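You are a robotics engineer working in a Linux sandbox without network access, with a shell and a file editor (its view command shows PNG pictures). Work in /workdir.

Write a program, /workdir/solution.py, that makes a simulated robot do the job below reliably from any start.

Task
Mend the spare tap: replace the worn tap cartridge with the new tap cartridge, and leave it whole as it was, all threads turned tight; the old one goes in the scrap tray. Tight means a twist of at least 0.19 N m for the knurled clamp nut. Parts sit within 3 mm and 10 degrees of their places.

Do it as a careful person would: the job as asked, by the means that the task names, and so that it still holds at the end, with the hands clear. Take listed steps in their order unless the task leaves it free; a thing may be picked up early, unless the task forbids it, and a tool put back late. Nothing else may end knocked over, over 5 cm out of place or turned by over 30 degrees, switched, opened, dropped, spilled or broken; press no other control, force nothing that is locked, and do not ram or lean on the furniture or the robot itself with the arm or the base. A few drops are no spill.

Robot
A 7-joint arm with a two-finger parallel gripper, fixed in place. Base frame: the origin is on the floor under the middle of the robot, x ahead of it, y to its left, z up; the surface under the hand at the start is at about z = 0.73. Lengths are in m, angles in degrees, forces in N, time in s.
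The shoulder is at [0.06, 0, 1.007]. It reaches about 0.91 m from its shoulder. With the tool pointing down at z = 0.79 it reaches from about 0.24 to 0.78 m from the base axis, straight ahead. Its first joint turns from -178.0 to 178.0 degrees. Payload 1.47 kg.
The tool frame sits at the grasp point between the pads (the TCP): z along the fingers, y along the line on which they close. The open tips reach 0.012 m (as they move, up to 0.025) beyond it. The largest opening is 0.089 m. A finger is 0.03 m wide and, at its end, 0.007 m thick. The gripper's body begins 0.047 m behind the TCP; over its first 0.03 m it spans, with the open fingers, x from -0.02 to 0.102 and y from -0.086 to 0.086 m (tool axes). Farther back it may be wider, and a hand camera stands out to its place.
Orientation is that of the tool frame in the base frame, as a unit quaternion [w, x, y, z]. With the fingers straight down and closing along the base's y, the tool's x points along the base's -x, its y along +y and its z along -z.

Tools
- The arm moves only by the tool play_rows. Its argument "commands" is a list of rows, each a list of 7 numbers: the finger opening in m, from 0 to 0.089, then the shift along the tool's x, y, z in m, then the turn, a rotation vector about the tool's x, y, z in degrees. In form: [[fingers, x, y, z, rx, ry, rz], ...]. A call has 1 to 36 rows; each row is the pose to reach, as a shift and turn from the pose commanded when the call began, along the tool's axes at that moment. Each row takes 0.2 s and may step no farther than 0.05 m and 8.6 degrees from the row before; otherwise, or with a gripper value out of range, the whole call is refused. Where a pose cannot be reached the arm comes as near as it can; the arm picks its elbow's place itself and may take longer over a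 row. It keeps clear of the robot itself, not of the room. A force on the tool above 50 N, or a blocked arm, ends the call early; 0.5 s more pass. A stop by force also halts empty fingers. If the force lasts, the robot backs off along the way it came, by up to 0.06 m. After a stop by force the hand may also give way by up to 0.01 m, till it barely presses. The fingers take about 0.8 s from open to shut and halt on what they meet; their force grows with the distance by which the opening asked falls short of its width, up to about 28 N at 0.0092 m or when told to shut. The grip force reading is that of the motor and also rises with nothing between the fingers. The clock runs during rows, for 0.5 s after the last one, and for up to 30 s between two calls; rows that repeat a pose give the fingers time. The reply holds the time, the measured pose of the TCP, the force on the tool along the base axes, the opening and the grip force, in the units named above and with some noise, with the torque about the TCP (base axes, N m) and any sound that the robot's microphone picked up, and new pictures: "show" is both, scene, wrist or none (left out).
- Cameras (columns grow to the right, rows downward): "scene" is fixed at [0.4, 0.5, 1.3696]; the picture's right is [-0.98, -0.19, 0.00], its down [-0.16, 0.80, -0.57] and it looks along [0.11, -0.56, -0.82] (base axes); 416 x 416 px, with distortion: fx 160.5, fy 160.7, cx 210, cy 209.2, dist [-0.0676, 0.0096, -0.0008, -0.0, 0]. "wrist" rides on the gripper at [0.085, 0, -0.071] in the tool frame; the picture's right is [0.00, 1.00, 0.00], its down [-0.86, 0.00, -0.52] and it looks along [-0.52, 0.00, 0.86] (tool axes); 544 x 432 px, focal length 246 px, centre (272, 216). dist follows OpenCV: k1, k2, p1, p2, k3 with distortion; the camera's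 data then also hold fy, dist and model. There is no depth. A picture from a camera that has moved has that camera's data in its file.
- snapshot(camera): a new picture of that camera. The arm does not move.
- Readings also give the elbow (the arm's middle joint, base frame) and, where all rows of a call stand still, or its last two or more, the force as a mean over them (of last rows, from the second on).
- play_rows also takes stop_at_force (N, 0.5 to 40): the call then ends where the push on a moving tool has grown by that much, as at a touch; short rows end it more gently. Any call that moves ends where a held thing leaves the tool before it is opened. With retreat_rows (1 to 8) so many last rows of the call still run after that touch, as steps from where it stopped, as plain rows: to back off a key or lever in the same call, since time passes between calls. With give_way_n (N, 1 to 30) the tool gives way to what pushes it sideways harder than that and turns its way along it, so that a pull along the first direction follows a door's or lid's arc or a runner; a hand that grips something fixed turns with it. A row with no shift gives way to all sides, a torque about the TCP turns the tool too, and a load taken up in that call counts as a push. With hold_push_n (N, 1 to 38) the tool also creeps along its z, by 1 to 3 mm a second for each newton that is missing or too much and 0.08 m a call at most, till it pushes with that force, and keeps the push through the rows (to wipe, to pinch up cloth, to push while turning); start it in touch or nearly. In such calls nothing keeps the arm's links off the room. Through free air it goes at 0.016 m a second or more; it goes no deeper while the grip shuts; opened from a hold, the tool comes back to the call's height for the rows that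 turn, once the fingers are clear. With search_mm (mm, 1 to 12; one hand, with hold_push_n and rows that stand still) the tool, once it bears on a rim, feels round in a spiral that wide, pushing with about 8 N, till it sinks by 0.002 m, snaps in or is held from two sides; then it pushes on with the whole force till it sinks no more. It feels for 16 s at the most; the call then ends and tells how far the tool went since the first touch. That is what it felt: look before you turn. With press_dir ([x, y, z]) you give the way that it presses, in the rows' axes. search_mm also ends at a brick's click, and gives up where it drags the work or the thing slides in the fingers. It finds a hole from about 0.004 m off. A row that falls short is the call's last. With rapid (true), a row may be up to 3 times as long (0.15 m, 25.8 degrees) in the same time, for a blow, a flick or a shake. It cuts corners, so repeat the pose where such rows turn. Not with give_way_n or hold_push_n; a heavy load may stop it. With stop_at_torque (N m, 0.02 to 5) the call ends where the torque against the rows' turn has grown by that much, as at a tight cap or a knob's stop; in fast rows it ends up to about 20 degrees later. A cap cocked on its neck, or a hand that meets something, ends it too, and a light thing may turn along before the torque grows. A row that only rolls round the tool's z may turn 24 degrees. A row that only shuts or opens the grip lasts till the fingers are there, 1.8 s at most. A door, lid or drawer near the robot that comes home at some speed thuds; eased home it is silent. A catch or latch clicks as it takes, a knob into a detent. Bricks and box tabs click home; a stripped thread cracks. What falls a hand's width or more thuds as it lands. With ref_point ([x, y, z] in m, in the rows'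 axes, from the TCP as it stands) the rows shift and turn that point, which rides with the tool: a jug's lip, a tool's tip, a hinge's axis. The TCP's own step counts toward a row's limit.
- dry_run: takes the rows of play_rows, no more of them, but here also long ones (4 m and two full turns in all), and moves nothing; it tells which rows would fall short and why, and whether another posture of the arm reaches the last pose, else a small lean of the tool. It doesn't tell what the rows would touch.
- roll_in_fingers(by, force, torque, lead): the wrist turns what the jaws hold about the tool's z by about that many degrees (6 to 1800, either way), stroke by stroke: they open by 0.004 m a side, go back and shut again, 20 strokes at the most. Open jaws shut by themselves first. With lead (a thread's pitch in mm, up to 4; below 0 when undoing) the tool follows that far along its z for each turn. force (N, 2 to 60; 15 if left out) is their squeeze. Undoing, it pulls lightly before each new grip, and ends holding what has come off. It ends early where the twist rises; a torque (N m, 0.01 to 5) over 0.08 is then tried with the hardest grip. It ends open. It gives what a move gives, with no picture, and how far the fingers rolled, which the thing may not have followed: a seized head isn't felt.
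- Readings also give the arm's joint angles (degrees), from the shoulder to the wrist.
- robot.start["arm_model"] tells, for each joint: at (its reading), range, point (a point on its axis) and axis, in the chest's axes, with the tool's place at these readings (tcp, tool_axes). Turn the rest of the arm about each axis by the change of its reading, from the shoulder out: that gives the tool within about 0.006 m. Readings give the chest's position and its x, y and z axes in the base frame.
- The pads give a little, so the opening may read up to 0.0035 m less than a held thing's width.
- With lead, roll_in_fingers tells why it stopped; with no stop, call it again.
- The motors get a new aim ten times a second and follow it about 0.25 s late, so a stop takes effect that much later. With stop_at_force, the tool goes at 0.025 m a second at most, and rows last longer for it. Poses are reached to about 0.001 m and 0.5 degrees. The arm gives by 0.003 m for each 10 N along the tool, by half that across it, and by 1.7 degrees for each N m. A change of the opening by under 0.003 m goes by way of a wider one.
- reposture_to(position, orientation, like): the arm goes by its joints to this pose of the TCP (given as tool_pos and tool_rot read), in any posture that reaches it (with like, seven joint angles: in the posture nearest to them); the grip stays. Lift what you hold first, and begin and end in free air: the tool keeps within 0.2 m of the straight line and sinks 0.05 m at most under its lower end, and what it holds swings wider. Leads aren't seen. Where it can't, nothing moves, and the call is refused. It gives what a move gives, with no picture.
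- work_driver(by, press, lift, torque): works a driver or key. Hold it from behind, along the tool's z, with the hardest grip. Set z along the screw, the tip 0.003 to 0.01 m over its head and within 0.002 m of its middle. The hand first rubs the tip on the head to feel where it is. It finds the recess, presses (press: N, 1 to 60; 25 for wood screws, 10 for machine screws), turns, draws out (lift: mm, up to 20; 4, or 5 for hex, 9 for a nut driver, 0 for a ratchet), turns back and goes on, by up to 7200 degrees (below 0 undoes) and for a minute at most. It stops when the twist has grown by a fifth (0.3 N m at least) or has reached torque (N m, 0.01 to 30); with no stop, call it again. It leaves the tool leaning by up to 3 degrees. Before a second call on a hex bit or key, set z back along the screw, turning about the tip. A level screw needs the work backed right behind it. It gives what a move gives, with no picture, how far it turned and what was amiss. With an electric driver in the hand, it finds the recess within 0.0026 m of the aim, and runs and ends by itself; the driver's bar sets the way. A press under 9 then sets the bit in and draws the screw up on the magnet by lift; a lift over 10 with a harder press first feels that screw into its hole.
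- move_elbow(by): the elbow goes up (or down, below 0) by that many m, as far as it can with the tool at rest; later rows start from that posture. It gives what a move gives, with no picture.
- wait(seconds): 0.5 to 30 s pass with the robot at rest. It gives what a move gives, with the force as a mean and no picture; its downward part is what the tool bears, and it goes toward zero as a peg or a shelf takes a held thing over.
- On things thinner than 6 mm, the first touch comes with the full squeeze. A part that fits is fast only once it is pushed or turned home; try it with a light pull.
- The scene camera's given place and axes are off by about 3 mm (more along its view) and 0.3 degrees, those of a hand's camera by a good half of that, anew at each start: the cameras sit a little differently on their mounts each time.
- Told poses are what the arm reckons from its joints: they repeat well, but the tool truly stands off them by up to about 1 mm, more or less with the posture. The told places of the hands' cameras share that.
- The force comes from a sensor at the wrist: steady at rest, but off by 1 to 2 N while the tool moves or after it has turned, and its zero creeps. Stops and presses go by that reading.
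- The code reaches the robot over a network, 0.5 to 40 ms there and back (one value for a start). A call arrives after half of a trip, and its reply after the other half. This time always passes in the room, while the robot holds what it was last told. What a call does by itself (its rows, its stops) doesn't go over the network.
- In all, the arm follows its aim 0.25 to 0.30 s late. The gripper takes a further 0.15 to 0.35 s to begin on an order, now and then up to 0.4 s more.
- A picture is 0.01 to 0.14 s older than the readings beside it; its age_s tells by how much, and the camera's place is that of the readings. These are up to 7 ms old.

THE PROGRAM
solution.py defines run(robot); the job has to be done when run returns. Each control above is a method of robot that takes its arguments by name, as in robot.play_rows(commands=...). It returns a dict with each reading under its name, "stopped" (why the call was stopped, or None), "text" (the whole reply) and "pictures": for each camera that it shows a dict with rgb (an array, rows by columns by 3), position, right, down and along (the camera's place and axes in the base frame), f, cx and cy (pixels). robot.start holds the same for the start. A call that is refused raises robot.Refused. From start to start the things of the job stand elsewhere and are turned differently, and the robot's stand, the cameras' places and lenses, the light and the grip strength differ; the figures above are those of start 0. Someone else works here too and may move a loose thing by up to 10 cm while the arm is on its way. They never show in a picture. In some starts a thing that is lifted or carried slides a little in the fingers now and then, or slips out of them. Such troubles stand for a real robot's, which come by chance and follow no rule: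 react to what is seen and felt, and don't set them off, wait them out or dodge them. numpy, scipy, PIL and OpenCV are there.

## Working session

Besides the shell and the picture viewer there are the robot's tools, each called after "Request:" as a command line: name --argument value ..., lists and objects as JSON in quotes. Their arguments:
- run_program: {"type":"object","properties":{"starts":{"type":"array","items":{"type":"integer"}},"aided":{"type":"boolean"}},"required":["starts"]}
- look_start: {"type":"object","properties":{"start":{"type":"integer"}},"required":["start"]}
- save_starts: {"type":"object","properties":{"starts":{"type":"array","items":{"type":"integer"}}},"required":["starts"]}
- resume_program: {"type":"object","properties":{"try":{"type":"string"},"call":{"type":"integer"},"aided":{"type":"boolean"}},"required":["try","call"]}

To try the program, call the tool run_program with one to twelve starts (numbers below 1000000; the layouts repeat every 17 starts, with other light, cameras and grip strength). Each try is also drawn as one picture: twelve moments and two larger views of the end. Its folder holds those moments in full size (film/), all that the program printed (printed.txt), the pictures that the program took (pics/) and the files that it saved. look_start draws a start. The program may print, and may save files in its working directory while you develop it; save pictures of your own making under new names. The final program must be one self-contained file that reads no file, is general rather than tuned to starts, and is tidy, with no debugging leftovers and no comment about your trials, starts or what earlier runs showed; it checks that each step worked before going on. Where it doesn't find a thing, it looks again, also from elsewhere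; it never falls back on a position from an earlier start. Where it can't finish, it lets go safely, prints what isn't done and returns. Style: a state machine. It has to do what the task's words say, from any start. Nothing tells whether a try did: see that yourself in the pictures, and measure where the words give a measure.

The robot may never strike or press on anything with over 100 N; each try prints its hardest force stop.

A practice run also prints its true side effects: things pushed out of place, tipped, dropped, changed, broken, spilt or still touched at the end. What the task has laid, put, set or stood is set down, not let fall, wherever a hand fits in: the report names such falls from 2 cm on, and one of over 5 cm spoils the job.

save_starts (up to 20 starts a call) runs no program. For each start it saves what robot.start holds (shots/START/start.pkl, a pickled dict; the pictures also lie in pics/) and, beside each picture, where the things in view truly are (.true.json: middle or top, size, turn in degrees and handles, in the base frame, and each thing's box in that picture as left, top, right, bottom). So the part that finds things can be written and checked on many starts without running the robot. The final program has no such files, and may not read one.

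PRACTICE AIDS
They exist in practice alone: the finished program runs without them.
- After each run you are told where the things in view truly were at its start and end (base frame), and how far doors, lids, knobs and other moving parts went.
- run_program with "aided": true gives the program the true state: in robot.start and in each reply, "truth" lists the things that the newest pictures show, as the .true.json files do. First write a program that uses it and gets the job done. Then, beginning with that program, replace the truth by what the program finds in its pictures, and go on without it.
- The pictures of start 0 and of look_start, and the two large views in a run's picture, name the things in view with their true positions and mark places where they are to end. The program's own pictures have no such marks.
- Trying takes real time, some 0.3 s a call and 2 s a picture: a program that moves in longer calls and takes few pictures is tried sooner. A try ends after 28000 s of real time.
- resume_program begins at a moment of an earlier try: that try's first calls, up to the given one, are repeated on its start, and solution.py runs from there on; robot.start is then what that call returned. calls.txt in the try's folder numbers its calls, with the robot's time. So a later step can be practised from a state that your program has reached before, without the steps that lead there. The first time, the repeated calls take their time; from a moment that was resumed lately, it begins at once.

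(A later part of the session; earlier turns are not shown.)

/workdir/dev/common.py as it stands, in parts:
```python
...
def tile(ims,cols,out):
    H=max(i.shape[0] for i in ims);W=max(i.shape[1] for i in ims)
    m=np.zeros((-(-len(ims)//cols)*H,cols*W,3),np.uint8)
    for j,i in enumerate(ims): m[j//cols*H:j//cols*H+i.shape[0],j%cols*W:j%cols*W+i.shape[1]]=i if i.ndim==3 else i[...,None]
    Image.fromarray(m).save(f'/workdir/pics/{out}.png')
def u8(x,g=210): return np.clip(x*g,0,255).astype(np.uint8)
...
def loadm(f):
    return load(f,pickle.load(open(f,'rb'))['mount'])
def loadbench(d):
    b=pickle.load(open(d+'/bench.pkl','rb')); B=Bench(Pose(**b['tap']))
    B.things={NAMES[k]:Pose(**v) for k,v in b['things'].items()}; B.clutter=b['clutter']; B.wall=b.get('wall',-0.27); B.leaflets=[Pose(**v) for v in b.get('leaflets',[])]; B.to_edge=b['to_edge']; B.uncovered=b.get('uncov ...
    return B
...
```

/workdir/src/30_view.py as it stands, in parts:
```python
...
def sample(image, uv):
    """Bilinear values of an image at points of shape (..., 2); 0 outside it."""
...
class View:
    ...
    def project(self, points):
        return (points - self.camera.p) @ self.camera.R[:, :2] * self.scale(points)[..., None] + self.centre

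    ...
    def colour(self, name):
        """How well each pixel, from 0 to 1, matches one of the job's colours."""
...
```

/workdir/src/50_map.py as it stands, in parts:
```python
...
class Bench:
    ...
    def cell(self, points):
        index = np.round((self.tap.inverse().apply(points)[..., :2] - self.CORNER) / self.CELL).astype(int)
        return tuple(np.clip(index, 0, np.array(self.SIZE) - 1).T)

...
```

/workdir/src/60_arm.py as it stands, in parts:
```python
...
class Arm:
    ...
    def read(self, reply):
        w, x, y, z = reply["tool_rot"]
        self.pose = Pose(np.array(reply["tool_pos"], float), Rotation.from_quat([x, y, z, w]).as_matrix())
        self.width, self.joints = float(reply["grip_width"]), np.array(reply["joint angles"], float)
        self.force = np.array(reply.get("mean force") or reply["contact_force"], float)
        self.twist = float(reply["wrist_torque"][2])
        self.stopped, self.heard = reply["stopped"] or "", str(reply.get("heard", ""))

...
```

```bash
cd /workdir; dev/sum 020 | cut -c1-700 | sed 's/\[Slipped it slipped out of the fingers\] RECOVER:..@[0-9]*/[slip]/g' | grep -A1 "start17\|start18\|start19\|start27"
```

```text
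## runs/020_start17  86 pics cpu 63  | disp 3 -11 yaw -1 | tap  0 13 yaw -0
off:ha@91 off:co@106 off:cl@158 [slip] LOCATE:cl@165 off:wo@186 fit:ne@212 PICK_UP:cl@222 SEAT:cl@230 TIGHTEN:cl@238 [Trouble the clamp nut does not take its thread] RECOVER:cl@292 LOCATE:cl@295 off:cl@362 fit:cl@383 PICK_UP:co@448 SEAT:co@460 [slip] LOCATE:co@465 fit:co@487 fit:ha@510 WITHDRAW:ca@527 
## runs/020_start18  110 pics cpu 107  | tap  -2 13 yaw -0 | disp 1 -7 yaw -1
off:ha@89 [slip] LOCATE:ha@94 off:co@117 off:cl@172 off:wo@185 fit:ne@207 PICK_UP:cl@217 SEAT:cl@225 [slip] LOCATE:cl@230 [Lost the clamp nut is nowhere to be seen] RECOVER:cl@279 LOCATE:cl@281 [Lost the clamp nut is nowhere to be seen] RECOVER:cl@331 LOCATE:cl@333 [Lost the clamp nut is nowhere to be seen] GIVE_UP:cl@384 
## runs/020_start19  79 pics cpu 111  | tap  -0 10 yaw 0 | disp -7 -10 yaw 0
off:ha@95 off:co@108 [slip] LOCATE:co@113 STAND_UP:co@126 off:cl@200 off:wo@217 fit:ne@245 PICK_UP:cl@260 SEAT:cl@271 [slip] LOCATE:cl@276 STAND_UP:cl@289 [Trouble the clamp nut did not come to rest where it should] RECOVER:cl@302 STAND_UP:cl@304 [Trouble the clamp nut did not come to rest where it should] RECOVER:cl@308 STAND_UP:cl@310 [Trouble the clamp nut did not come to rest where it should] RECOVER:cl@314 STAND_UP:cl@316 [Trouble the clamp nut did not come to rest where it should] RECOVER:cl@320 STAND_UP:cl@322 [Trouble the clamp nut did not come to rest where it should] RECOVER:cl@326 STAND
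--
## runs/020_start27  107 pics cpu 158  | tap  1 13 yaw -0 | disp 1 -7 yaw -0
off:ha@88 [slip] LOCATE:ha@93 off:co@113 off:cl@167 off:wo@184 [slip] LOCATE:wo@189 STAND_UP:wo@202 [Trouble the fingers met something on the way down] RECOVER:wo@207 LOCATE:wo@209 STAND_UP:wo@222 [Trouble the fingers met something on the way down] RECOVER:wo@230 LOCATE:wo@232 STAND_UP:wo@245 [Trouble the fingers met something on the way down] RECOVER:wo@252 LOCATE:wo@254 STAND_UP:wo@267 [Trouble the fingers met something on the way down] RECOVER:wo@275 LOCATE:wo@277 STAND_UP:wo@290 [Trouble the fingers met something on the way down] RECOVER:wo@294 LOCATE:wo@296 STAND_UP:wo@309 [Trouble the fingers
```

```bash
cd /workdir; dev/lg 020_start17 222 262 | grep -v "raise_elbow" | cut -c1-170; echo ....; dev/lg 020_start17 285 345 0.3 | grep -v "raise_elbow\|look_around\|regrip" | cut -c1-170
```

```text
222 check_seat/top_on_tap t443 382.5 450.0 910.2 a 180 0 0 F 0.0 0.0 -0.2 T 0.01 w0.0 J -32 101 13 60 45
== PICK_UP clamp nut call 222 cpu 45
223 pick_up/grip t445 382.5 450.2 910.2 a 180 0 0 F -0.1 0.1 0.1 T 0.01 w63.9 J -32 101 13 60 45
224 pick_up/travel t448 326.3 334.7 801.8 a -150 -0 -0 F -0.1 0.4 0.1 T 0.0 w63.9 J -28 137 8 34 15
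      fit 0.57 clamp nut 326.6 334.7 741.9 yaw 12 tilt 0 | err -1.4 -0.3 -1.1 yaw -175 tt 0 free 2 0.0s
226 pick_up t449 326.7 333.9 796.1 a -150 -0 -0 F -0.2 -0.1 0.0 T 0.0 w63.9 J -28 137 9 33 15
227 pick_up/reach_down/centre_on t450 326.9 334.8 796.2 a -150 0 0 F -0.3 0.0 0.1 T 0.01 w63.9 J -28 137 9 33 15
228 pick_up/reach_down/feel t452 326.7 334.6 755.9 a -150 -0 -0 F 0.3 0.1 0.1 T 0.0 w63.9 J -27 137 17 27 9
230 pick_up/close_on/grip t454 326.7 334.9 756.0 a -150 -0 -0 F 0.4 -0.1 0.1 T -0.01 w41.8 J -27 137 17 27 9
== SEAT clamp nut call 230 cpu 45
231 seat/travel t461 383.5 449.8 922.6 a -15 0 0 F -0.2 3.5 2.0 T -0.07 w41.8 J -17 101 6 60 -114
232 seat/feel t464 383.2 450.0 870.4 a -15 0 0 F 0.0 0.2 -0.2 T 0.0 w41.8 J -18 105 9 53 -116
233 seat/centre_on t465 384.1 449.4 870.0 a -15 0 0 F 0.0 0.1 -0.5 T 0.0 w41.8 J -18 105 9 53 -116
234 seat/centre_on t466 384.0 449.4 869.9 a -15 0 0 F -0.2 0.0 -0.6 T -0.01 w41.8 J -18 105 9 53 -116
235 seat/centre_on t467 384.5 450.3 869.7 a -15 0 0 F -0.1 -0.1 -0.6 T -0.01 w41.8 J -18 104 9 53 -116
236 seat/centre_on t468 384.4 450.2 869.8 a -15 0 0 F -0.2 -0.1 -0.6 T -0.01 w41.8 J -18 104 9 53 -116
237 seat/feel t470 383.7 450.5 857.5 a -15 0 0 F -0.2 0.1 0.3 T 0.01 w41.8 J -17 105 9 51 -116 row 10: TOUCH
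238 seat t487 383.5 453.9 857.5 a -18 0 0 F -1.7 1.5 3.8 T -0.03 w41.8 J -15 104 8 52 -113 the tool went since the first touch: [-0.0001, 0.0033, -0.0002]
== TIGHTEN clamp nut call 238 cpu 46
239 tighten/roll t496 386.4 448.5 854.1 a 122 0 0 F 1.1 -8.6 3.8 T 0.09 w41.2 J -45 104 26 55 94
240 tighten/regrip/let_go/grip t498 386.2 448.4 854.1 a 122 0 0 F 0.5 -2.7 -2.4 T 0.06 w53.6 J -45 104 26 55 94
241 tighten/regrip t499 381.8 454.1 849.8 a 122 0 0 F 0.5 -2.7 -2.7 T 0.06 w53.6 J -44 104 27 55 94
242 tighten/regrip/roll t502 381.4 454.1 850.2 a -33 0 0 F 0.2 -0.7 -0.4 T 0.02 w53.6 J -7 105 4 50 -94
243 tighten/regrip/close_on/grip t504 381.3 453.0 850.1 a -33 0 -0 F -1.2 -2.9 -0.1 T -0.01 w41.8 J -7 105 4 51 -94
244 tighten/roll t512 384.4 450.5 850.0 a 107 0 -0 F 3.5 -7.9 2.1 T 0.08 w41.8 J -46 104 27 55 109
245 tighten/regrip/let_go/grip t514 384.3 450.3 849.9 a 107 0 -0 F 0.2 -2.1 -1.6 T 0.04 w53.9 J -46 104 27 55 109
246 tighten/regrip t515 384.6 450.1 851.0 a 107 0 -0 F 0.3 -1.9 -1.7 T 0.04 w53.9 J -46 104 27 55 109
247 tighten/regrip/roll t517 383.8 449.8 851.5 a -34 -0 0 F -0.5 -0.1 0.2 T 0.0 w53.9 J -9 106 4 50 -95
248 tighten/regrip/close_on/grip t519 384.1 450.1 851.7 a -34 -0 0 F 0.2 0.1 0.0 T 0.0 w41.8 J -9 106 4 50 -94
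249 tighten/roll t525 383.8 450.7 850.3 a 106 -0 0 F 0.6 1.3 -1.6 T 0.07 w41.8 J -45 104 27 55 110
250 tighten/regrip/let_go/grip t526 384.1 449.9 850.3 a 106 -0 -0 F 0.5 -2.1 -1.6 T 0.04 w53.3 J -45 105 27 54 110
251 tighten/regrip t527 384.1 449.9 850.3 a 106 0 -0 F 0.4 -2.1 -1.6 T 0.04 w53.3 J -45 105 27 54 110
252 tighten/regrip/roll t530 384.0 449.9 850.7 a -34 0 0 F 0.0 0.0 0.1 T 0.0 w53.3 J -7 106 3 50 -94
253 tighten/regrip/close_on/grip t532 384.0 450.4 850.0 a -34 -0 -0 F -0.1 0.3 0.1 T 0.01 w41.2 J -7 105 3 50 -94
254 tighten/roll t538 384.5 449.5 849.9 a 106 -0 -0 F 2.9 -3.2 -1.4 T 0.06 w41.2 J -45 105 27 54 110
255 tighten/regrip/let_go/grip t540 384.0 449.9 849.8 a 106 -0 -0 F 0.3 -2.5 -1.8 T 0.04 w53.3 J -45 105 27 54 110
256 tighten/regrip t540 384.1 449.7 849.7 a 106 -0 -0 F 0.2 -2.3 -1.7 T 0.04 w53.3 J -45 105 27 54 110
257 tighten/regrip/roll t543 384.2 449.9 849.5 a -34 0 0 F 0.1 -0.3 0.1 T -0.01 w53.3 J -8 106 4 50 -94
258 tighten/regrip/close_on/grip t545 384.3 450.0 849.6 a -34 -0 0 F 0.1 -0.3 0.3 T -0.01 w41.8 J -8 106 4 50 -94
259 tighten/roll t551 384.3 449.6 848.9 a 106 -0 -0 F 1.0 -2.1 -1.7 T 0.05 w41.8 J -46 105 28 54 109
260 tighten/regrip/let_go/grip t552 384.1 449.8 848.9 a 106 -0 -0 F 0.1 -2.0 -1.7 T 0.04 w53.3 J -46 105 28 54 109
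261 tighten/regrip t553 384.1 449.7 848.8 a 106 -0 -0 F 0.1 -2.0 -1.7 T 0.04 w53.3 J -46 105 28 54 109
262 tighten/regrip/roll t556 384.0 450.1 848.7 a -34 -0 0 F 0.1 0.0 0.1 T 0.0 w53.3 J -6 106 3 50 -94
....
287 tighten/<genexpr>/roll t654 384.8 449.6 846.5 a -143 0 0 F 3.0 -3.8 -2.3 T 0.09 w41.2 J -25 105 14 51 8
288 tighten/<genexpr>/roll t661 384.8 449.2 846.0 a 107 0 -0 F 3.1 -0.3 0.2 T 0.03 w41.2 J -45 105 27 54 109
!! Trouble the clamp nut does not take its thread
== RECOVER clamp nut call 292 cpu 46
293 recover/rest t670 384.3 449.7 847.1 a -34 -0 0 F -0.5 2.8 2.2 T -0.08 w42.5 J -6 106 3 49 -94
294 recover/let_go/grip t672 384.3 449.7 847.1 a -34 -0 0 F -0.3 2.7 2.1 T -0.05 w64.5 J -6 106 3 49 -94
295 recover/back_off t673 384.6 449.2 886.9 a -34 -0 0 F -0.4 2.7 2.1 T -0.05 w64.5 J -6 104 2 55 -93
== LOCATE clamp nut call 295 cpu 46
296 locate/look_for/grip t675 384.6 449.3 887.0 a -34 -0 0 F -0.4 2.7 2.0 T -0.05 w87.7 J -6 104 2 55 -93
      fit 0.71 handle 373.0 331.5 741.4 yaw 137 tilt 0 | err -1.0 -0.5 -1.6 yaw 0 tt 0 free 3 0.1s
      fit 0.70 cover 391.9 230.2 746.4 yaw -169 tilt 0 | err -2.1 0.2 -1.6 yaw 11 tt 0 free 3 0.1s
      fit 0.44 handle 372.5 333.3 741.4 yaw 137 tilt 0 | err -1.5 1.3 -1.6 yaw -0 tt 0 free 3 0.1s
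      fit 0.57 handle 372.8 333.0 741.4 yaw 137 tilt 0 | err -1.2 1.0 -1.6 yaw -0 tt 0 free 3 0.1s
      fit 0.66 cover 391.4 231.3 746.4 yaw -170 tilt 0 | err -2.6 1.3 -1.6 yaw 10 tt 0 free 3 0.0s
322 locate/travel t733 384.1 450.2 954.8 a -126 -0 0 F 0.2 0.2 0.2 T -0.01 w87.7 J 19 97 -6 65 4
323 locate/top_on_tap/grip t734 384.0 450.3 954.8 a -126 -0 0 F 0.1 0.3 0.2 T -0.01 w22.0 J 19 97 -6 65 4
324 locate/top_on_tap/feel t738 384.0 450.3 906.5 a -126 -0 0 F -0.2 0.1 0.3 T 0.0 w22.0 J 19 102 -7 58 5
325 locate/top_on_tap/feel t745 384.2 450.5 873.4 a -126 -0 0 F -0.1 -0.4 0.2 T 0.02 w22.0 J 18 104 -8 54 6 row 36: TOUCH
326 locate/top_on_tap t746 383.9 449.9 884.5 a -126 -0 0 F 0.0 -0.2 -0.3 T 0.01 w22.0 J 18 103 -8 55 5
== GRIP_ON_TAP clamp nut call 326 cpu 55
327 grip_on_tap/grip t748 383.5 450.1 885.4 a -126 -0 0 F -0.2 -0.1 -0.6 T 0.0 w83.7 J 18 103 -8 55 5
328 grip_on_tap/travel t752 383.4 449.8 889.6 a 124 -0 0 F 0.0 0.1 -0.3 T 0.01 w83.7 J 3 103 -1 56 110
329 grip_on_tap/reach_down/centre_on t752 383.4 449.8 889.4 a 124 -0 0 F 0.1 0.1 -0.2 T 0.01 w83.7 J 3 103 -1 56 110
330 grip_on_tap/reach_down/centre_on t753 383.4 449.8 889.5 a 124 -0 0 F 0.0 0.1 -0.5 T 0.01 w83.7 J 3 103 -1 56 110
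331 grip_on_tap/reach_down/centre_on t754 383.9 450.7 889.6 a 124 -0 0 F 0.2 0.0 -0.2 T 0.01 w83.7 J 3 103 -1 56 110
332 grip_on_tap/reach_down/centre_on t755 383.8 450.6 889.4 a 124 -0 0 F 0.0 -0.1 -0.3 T 0.0 w83.7 J 3 103 -1 56 110
333 grip_on_tap/reach_down/feel t757 384.3 450.2 848.9 a 124 -0 0 F 0.1 -0.1 -0.1 T 0.0 w83.7 J 3 105 -1 50 110
334 grip_on_tap/close_on/grip t760 384.3 450.2 849.0 a 124 -0 0 F 0.1 0.1 0.1 T 0.0 w41.8 J 3 105 -1 50 110
== UNSCREW clamp nut call 334 cpu 55
335 unscrew/roll t766 384.5 450.0 850.7 a -16 0 -0 F -0.9 3.4 2.5 T -0.1 w41.8 J 40 104 -23 54 -94
336 unscrew/feel t768 384.5 450.0 850.7 a -16 0 -0 F -0.5 -0.7 0.0 T 0.02 w41.8 J 40 104 -23 54 -94 row 7: TOUCH
341 unscrew/roll t780 384.7 450.0 851.9 a -0 0 -0 F 1.4 2.3 5.9 T -0.12 w41.5 J 43 104 -25 54 -109
342 unscrew/feel t783 384.7 450.0 851.9 a -0 0 -0 F 0.9 -0.1 0.3 T 0.04 w41.5 J 43 104 -25 54 -109 row 9: TOUCH
```

```bash
cd /workdir; dev/lg 020_start19 270 308 0.3| grep -v "raise_elbow\|look_around" | cut -c1-170; echo; dev/lg 020_start27 184 208 0.3| grep -v "raise_elbow\|look_around" | cut -c1-170;  dev/lg 020_start18 222 230 0.3| cut -c1-170
```

```text
271 pick_up/close_on/grip t551 499.7 -99.6 757.8 a -133 0 -0 F -0.3 -0.2 0.6 T 0.0 w42.4 J 4 132 -2 28 -58
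== SEAT clamp nut call 271 cpu 52
      DROP
274 seat/travel t559 631.3 20.7 926.0 a -78 0 0 F -0.1 -0.2 -0.8 T -0.02 w0.0 J 16 95 -7 63 -95
!! Slipped it slipped out of the fingers
== RECOVER clamp nut call 274 cpu 52
275 recover/rest t562 631.3 20.7 926.0 a -78 0 0 F -0.1 -0.2 -0.6 T -0.02 w0.0 J 16 95 -7 63 -95
276 recover/back_off t562 631.5 19.9 935.6 a -78 0 0 F 0.3 -0.3 -0.7 T -0.02 w0.0 J 16 94 -6 64 -95
== LOCATE clamp nut call 276 cpu 52
277 locate/look_for/grip t564 630.9 20.4 935.7 a -78 0 0 F -0.1 -0.1 -0.5 T -0.02 w88.0 J 16 94 -6 64 -95
      fit 0.55 handle 541.4 -3.3 742.8 yaw 54 tilt 0 | err 0.4 0.7 -0.2 yaw -0 tt 0 free 3 0.1s
      fit 0.49 cover 709.3 195.6 747.8 yaw 107 tilt 0 | err -0.7 -0.4 -0.2 yaw -85 tt 0 free 3 0.1s
      fit 0.49 clamp nut 466.4 -180.4 750.7 yaw -41 tilt 90 free 3 0.3s
      fit 0.49 clamp nut 466.2 -180.3 750.7 yaw -42 tilt 90 free 3 0.3s
      fit 0.48 clamp nut 466.4 -180.4 750.7 yaw -41 tilt 90 free 3 0.3s
      fit 0.38 scrap tray 454.9 -254.4 741.8 yaw -25 tilt 0 | err -1.1 1.6 -0.2 yaw 180 tt 0 free 3 0.6s
      fit 0.40 handle 539.7 -4.9 742.8 yaw 54 tilt 0 | err -1.3 -0.9 -0.2 yaw -0 tt 0 free 3 0.1s
      fit 0.40 handle 539.7 -4.8 742.8 yaw 54 tilt 0 | err -1.3 -0.8 -0.2 yaw -0 tt 0 free 3 0.3s
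      fit 0.40 handle 539.7 -4.8 742.8 yaw 54 tilt 0 | err -1.3 -0.8 -0.2 yaw -0 tt 0 free 3 0.3s
      fit 0.54 clamp nut 463.1 -181.4 750.7 yaw 135 tilt 90 | err 0.1 0.6 -0.3 yaw -180 tt 90 free 3 0.6s
      fit 0.54 clamp nut 463.1 -181.4 750.7 yaw 135 tilt 90 | err 0.1 0.6 -0.3 yaw -180 tt 90 free 3 0.6s
      fit 0.56 clamp nut 463.2 -181.5 750.6 yaw 43 tilt 91 | err 0.2 0.5 -0.4 yaw 88 tt 90 free 6 2.5s
== STAND_UP clamp nut call 289 cpu 62
290 stand_up/pinch/grip t600 466.5 -180.4 844.4 a -84 -0 0 F 0.1 -0.8 -0.1 T -0.03 w64.0 J -9 132 1 41 -121
291 stand_up/pinch/travel t605 462.6 -173.9 818.2 a 135 -0 15 F 0.0 -0.3 -0.1 T -0.02 w64.0 J -14 128 -14 47 36
      fit 0.51 clamp nut 462.7 -181.2 750.7 yaw 135 tilt 90 | err -0.3 0.8 -0.3 yaw -180 tt 90 free 3 0.0s
293 stand_up/pinch/reach_down/feel t609 462.5 -174.3 768.6 a 135 -0 15 F -0.4 0.1 -0.1 T 0.03 w64.0 J -14 129 -13 39 37
294 stand_up/pinch/close_on/grip t611 464.3 -175.2 771.9 a 135 0 15 F -0.7 -1.0 5.8 T 0.0 w41.6 J -14 128 -13 40 37
295 stand_up/put_right/upend/free_place/find_place/travel t628 243.7 -347.8 872.7 a 158 -18 6 F 0.0 0.1 -0.1 T 0.01 w41.6 J -29 130 -16 60 -24
296 stand_up/put_right/upend/free_place/find_place/travel t633 84.8 -473.0 814.0 a 175 -32 0 F -0.3 0.1 -0.6 T 0.03 w41.6 J -35 118 -19 52 -57
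301 stand_up/put_right/upend/set_down/travel t638 72.1 -471.7 798.4 a 175 0 0 F -0.4 -0.1 0.0 T 0.02 w41.6 J 2 128 0 36 -83
302 stand_up/put_right/upend/set_down/feel t640 72.5 -471.9 792.7 a 175 0 0 F 0.6 0.1 0.4 T 0.0 w41.6 J 2 128 -1 35 -83 row 5: TOUCH
!! Trouble the clamp nut did not come to rest where it should
== RECOVER clamp nut call 302 cpu 72
303 recover/rest t642 72.4 -471.9 792.7 a 175 0 0 F 0.3 -0.1 0.1 T 0.0 w41.6 J 2 128 -1 35 -82
304 recover/back_off t643 72.4 -471.4 803.1 a 175 0 0 F -0.1 0.5 -0.8 T 0.0 w41.6 J 2 128 0 36 -83
== STAND_UP clamp nut call 304 cpu 72
305 stand_up/put_right/upend/free_place/find_place/travel t648 84.6 -473.5 815.6 a 175 -32 0 F -0.5 -0.2 -1.1 T -0.01 w41.6 J -5 117 -33 58 -47
307 stand_up/put_right/upend/set_down/travel t651 72.7 -471.8 797.9 a 175 -0 -0 F -0.1 0.0 -0.6 T 0.0 w41.6 J 1 127 0 36 -83
308 stand_up/put_right/upend/set_down/feel t652 72.8 -472.1 792.8 a 175 -0 -0 F 0.2 0.1 0.1 T 0.01 w41.6 J 1 127 0 35 -83 row 5: TOUCH
!! Trouble the clamp nut did not come to rest where it should
== RECOVER clamp nut call 308 cpu 75

184 pull_off/back_off t368 484.6 300.0 929.5 a 180 0 1 F 0.1 0.0 -0.8 T -0.01 w8.0 J 5 108 -1 60 37
== SCRAP worn cartridge call 184 cpu 47
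      DROP
187 scrap/find_place/travel t373 511.8 241.8 918.4 a 157 0 1 F 0.1 0.0 -0.5 T -0.01 w0.0 J 0 111 0 57 51
!! Slipped it slipped out of the fingers
== RECOVER worn cartridge call 187 cpu 47
188 recover/rest t375 511.8 241.8 918.4 a 157 0 1 F 0.4 -0.3 -0.4 T 0.0 w0.0 J 0 111 0 57 51
189 recover/back_off t376 511.5 241.5 927.6 a 157 0 1 F -0.1 -0.4 0.1 T -0.01 w0.0 J 0 111 0 59 51
== LOCATE worn cartridge call 189 cpu 47
190 locate/look_for/grip t378 511.6 241.5 927.9 a 157 0 1 F 0.3 0.0 0.0 T -0.01 w88.0 J 0 110 0 59 51
      fit 0.54 new cartridge 500.3 167.4 764.1 yaw -158 tilt 0 | err -0.7 -3.6 0.1 yaw 100 tt 0 free 3 0.1s
      fit 0.60 handle 504.9 439.9 743.2 yaw 112 tilt 0 | err 0.9 -1.1 0.2 yaw 0 tt 0 free 3 0.1s
      fit 0.66 cover 435.4 199.5 748.2 yaw 87 tilt 0 | err 0.4 -0.5 0.2 yaw 6 tt 0 free 3 0.1s
      fit 0.45 clamp nut 434.9 399.1 743.7 yaw -132 tilt 0 | err 0.9 -0.9 0.7 yaw 3 tt 0 free 3 0.1s
      fit 0.50 worn cartridge 529.4 192.4 742.5 yaw -69 tilt 90 | err 2.4 -0.6 -0.5 yaw 180 tt 90 free 3 0.8s
      fit 0.50 worn cartridge 529.4 192.4 742.5 yaw -69 tilt 90 | err 2.4 -0.6 -0.5 yaw 180 tt 90 free 3 0.8s
      fit 0.42 new cartridge 500.0 167.7 764.1 yaw -164 tilt 0 | err -1.0 -3.3 0.1 yaw 94 tt 0 free 3 0.1s
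      fit 0.61 handle 504.6 440.2 743.2 yaw 111 tilt 0 | err 0.6 -0.8 0.2 yaw -1 tt 0 free 3 0.0s
      fit 0.63 cover 435.1 199.6 748.2 yaw 91 tilt 0 | err 0.1 -0.4 0.2 yaw 10 tt 0 free 3 0.1s
      fit 0.72 clamp nut 434.8 399.5 743.7 yaw -129 tilt 0 | err 0.8 -0.5 0.7 yaw 6 tt 0 free 3 0.0s
      fit 0.50 worn cartridge 529.5 192.7 742.5 yaw -69 tilt 90 | err 2.5 -0.3 -0.5 yaw -180 tt 90 free 3 1.0s
      fit 0.50 worn cartridge 529.5 192.7 742.5 yaw -69 tilt 90 | err 2.5 -0.3 -0.5 yaw -180 tt 90 free 3 1.0s
      fit 0.51 worn cartridge 529.5 192.7 742.8 yaw 20 tilt 90 | err 2.5 -0.3 -0.2 yaw -91 tt 90 free 6 3.4s
== STAND_UP worn cartridge call 202 cpu 59
203 stand_up/pinch/grip t416 523.8 207.6 885.0 a 84 -0 0 F 0.0 -0.1 -0.8 T -0.01 w34.8 J -14 115 4 51 116
204 stand_up/pinch/travel t418 517.6 223.5 811.1 a 111 20 0 F -0.3 0.2 0.0 T 0.03 w34.8 J -16 115 -17 47 114
      fit 0.53 worn cartridge 529.2 192.1 742.5 yaw -69 tilt 90 | err 2.2 -0.9 -0.5 yaw -180 tt 90 free 3 0.0s
206 stand_up/pinch/reach_down/centre_on t419 517.4 223.4 810.9 a 111 20 -0 F -0.2 -0.2 -0.4 T 0.02 w34.8 J -16 115 -17 47 114
207 stand_up/pinch/reach_down/feel t422 517.8 223.7 773.9 a 111 20 -0 F 0.0 0.2 0.5 T 0.02 w34.8 J -16 115 -17 42 115 row 12: TOUCH
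!! Trouble the fingers met something on the way down
== RECOVER worn cartridge call 207 cpu 60
208 recover/rest t424 517.4 223.0 774.3 a 111 20 -0 F 0.2 -0.2 0.2 T 0.0 w34.8 J -16 115 -17 42 115
222 pick_up/reach_down/centre_on t434 414.4 180.0 798.4 a -180 0 0 F 0.0 -0.2 -0.1 T 0.02 w63.6 J 11 143 -2 31 28
223 pick_up/reach_down/feel t437 414.5 179.9 757.9 a -180 0 0 F -0.2 0.0 -0.1 T 0.0 w63.6 J 10 144 -5 24 31
225 pick_up/close_on/grip t439 414.6 179.9 758.2 a -180 0 0 F -0.1 -0.1 0.3 T 0.01 w40.7 J 10 144 -5 24 30
== SEAT clamp nut call 225 cpu 46
      DROP
228 seat/travel t448 469.0 271.8 926.4 a -68 -0 -0 F 2.0 0.9 1.4 T 0.0 w0.0 J 20 116 -2 57 -76 heard: thud
!! Slipped it slipped out of the fingers
== RECOVER clamp nut call 228 cpu 46
229 recover/rest t450 469.0 271.8 926.4 a -68 -0 -0 F 1.9 0.8 1.4 T -0.01 w0.0 J 20 116 -2 57 -76
230 recover/back_off t451 468.8 271.6 936.5 a -68 -0 -0 F 2.1 0.8 1.3 T -0.01 w0.0 J 20 115 -2 59 -76
== LOCATE clamp nut call 230 cpu 46
```

```bash
cd /workdir; for d in runs/019_* runs/020_*; do echo -n "$d: "; grep "top_on_tap/feel.*TOUCH" $d/log.txt | grep -v locate | awk '{printf "%s(%s) ",$6,$14}'; echo -n " | seat touch: "; grep " seat/feel.*TOUCH" $d/log.txt | awk '{printf "%s ",$6}'; echo -n " srch "; grep -c "since the first touch" $d/log.txt; done; dev/lg 020_start17 20 34 | grep top_on
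```

```text
runs/019_start13: 910.4(0.6) 900.5(1.0) 873.2(1.0) 879.1(0.5)  | seat touch: 880.7 880.7 859.6 847.7 847.7  srch 1
runs/019_start14: 910.0(0.4) 900.2(0.3) 872.9(0.5) 878.8(0.4) 910.3(0.6)  | seat touch: 903.2 880.4 855.2 877.1 847.4 903.3 886.9  srch 3
runs/019_start15: 910.2(0.6) 900.2(0.6) 872.9(0.3) 879.2(1.0) 910.2(1.0)  | seat touch: 880.7 880.6 854.1 848.6 848.6 903.5 887.2  srch 1
runs/019_start16: 910.2(0.4) 900.3(0.7) 873.1(0.8) 878.8(0.6) 910.2(0.7)  | seat touch: 884.4 884.6 855.0 848.7 848.7 903.5 887.0  srch 2
runs/019_start20: 910.2(0.4) 900.5(0.6) 873.4(0.7) 879.1(0.6) 910.4(0.6)  | seat touch: 880.6 880.6 854.9 877.6 847.9 903.7 887.6  srch 2
runs/019_start24: 910.0(0.8) 900.2(0.8) 873.1(0.8) 878.7(0.6) 910.0(0.7)  | seat touch: 881.0 881.0 860.1 847.4 847.4 904.1 887.9  srch 2
runs/019_start25: 910.5(0.3) 900.9(0.7) 873.4(1.0) 879.5(0.5) 910.9(0.8)  | seat touch: 904.3 881.1 859.2 848.4 848.4 904.3 888.2  srch 3
runs/019_start26: 909.4(0.2) 899.6(0.3) 872.4(0.3) 878.0(0.6) 909.5(0.8)  | seat touch: 880.2 880.2 858.9 875.8 846.7 903.4 886.9  srch 3
runs/019_start29: 910.7(0.4) 900.9(0.3) 873.8(0.5) 879.8(0.5) 911.0(0.7)  | seat touch: 881.2 881.2 859.9 878.9 849.2 904.9 888.5  srch 3
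runs/019_start6: 910.0(0.7) 900.0(0.0) 873.0(0.6) 878.7(0.5) 910.2(0.9)  | seat touch: 881.0 881.0 859.8 848.0 848.0 887.6 887.6  srch 1
runs/020_start12: 910.1(0.5) 900.3(0.2) 873.4(0.8) 879.0(1.0) 910.1(0.9)  | seat touch: 880.1 880.1 859.8 848.0 848.0 904.4 888.1  srch 2
runs/020_start13: 910.4(0.4) 900.5(1.3) 873.2(0.9) 878.9(0.9) 910.5(0.5)  | seat touch: 880.6 880.6 860.1 847.9 847.9 904.0 887.8  srch 2
runs/020_start17: 908.7(0.4) 898.8(0.4) 871.7(0.7) 877.8(0.5) 909.1(0.8)  | seat touch: 880.3 880.3 857.5 853.6 876.4 846.5 902.4 886.2  srch 3
runs/020_start18: 910.4(0.7) 900.3(0.3)  | seat touch: 881.0 881.0  srch 0
runs/020_start19: 910.1(0.1) 900.2(1.0)  | seat touch: 902.9 880.6  srch 1
runs/020_start21: 910.0(0.3) 899.8(0.9) 872.9(0.5) 878.6(0.5) 909.6(1.2)  | seat touch: 880.9 880.9 859.8 877.6 848.1 887.7 887.7  srch 2
runs/020_start27: 910.5(0.4)  | seat touch:  srch 0
runs/020_start3: 910.2(0.3) 900.1(0.8) 872.9(0.6) 878.9(0.5) 910.0(0.6)  | seat touch: 903.3 880.7 859.7 877.8 848.1 887.9 887.9  srch 3
runs/020_start7: 910.3(0.3) 900.4(0.5) 873.1(0.2) 878.9(0.5) 910.2(1.1)  | seat touch: 881.2 881.2 860.2 848.9 848.8 903.7 887.4  srch 2
runs/020_start9: 910.4(0.8) 900.4(0.4) 873.0(1.0) 879.0(0.5) 910.5(0.7)  | seat touch: 904.7 880.5 865.3 877.4 847.5 904.7 888.6  srch 4
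26 measure_tap/top_on_tap/grip t39 383.2 450.0 932.1 a 114 -0 0 F 0.4 -3.2 -2.7 T 0.07 w0.0 J -2 100 0 62 119
27 measure_tap/top_on_tap/feel t40 383.4 450.3 919.6 a 114 -0 0 F -0.2 0.1 0.3 T 0.0 w0.0 J -2 101 0 60 119
28 measure_tap/top_on_tap/feel t44 383.3 450.5 908.7 a 114 -0 0 F -0.2 -0.2 0.4 T 0.01 w0.0 J -1 101 0 59 119 row 14: TOUCH
29 measure_tap/top_on_tap t44 383.7 449.8 920.6 a 114 0 0 F 0.1 -0.1 -0.4 T 0.0 w0.0 J -1 101 0 60 119
```

```bash
cd /workdir/dev; cat > /tmp/a.py <<'EOF'
from common import *
ims=[]
for d in ['020_start19','020_start27','020_start17','020_start9','019_start13','019_start16','019_start24','019_start6']:
    d='/workdir/runs/'+d
    L=open(d+'/log.txt').read().split('\n')
    views=[loadm(f'{d}/v{int(l.split()[0]):03d}.pkl') for l in L if l.endswith('sweep/look PIC')]
    B=loadbench(d)
    white = sum(sample(view.colour("white"), view.project(B.cells)) for view in views)
    seen = sum(sample(view.clear, view.project(B.cells)) for view in views)
    im=np.dstack([white/(seen+.4)]*3); im[seen<4]*=[1,.5,.5]; 
    c=B.cell(B.clutter); im[c]=im[c]*.5+[0,0,.5]
    e=(B.to_edge>0.055)&(B.to_edge<0.066); im[e]=[0,1,0]
    ims.append(cv2.resize(u8(im,255),None,fx=4,fy=4,interpolation=cv2.INTER_NEAREST)[60:300])
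tile(ims,2,'a')
EOF
./py /tmp/a.py
```

```text
(no output)
```

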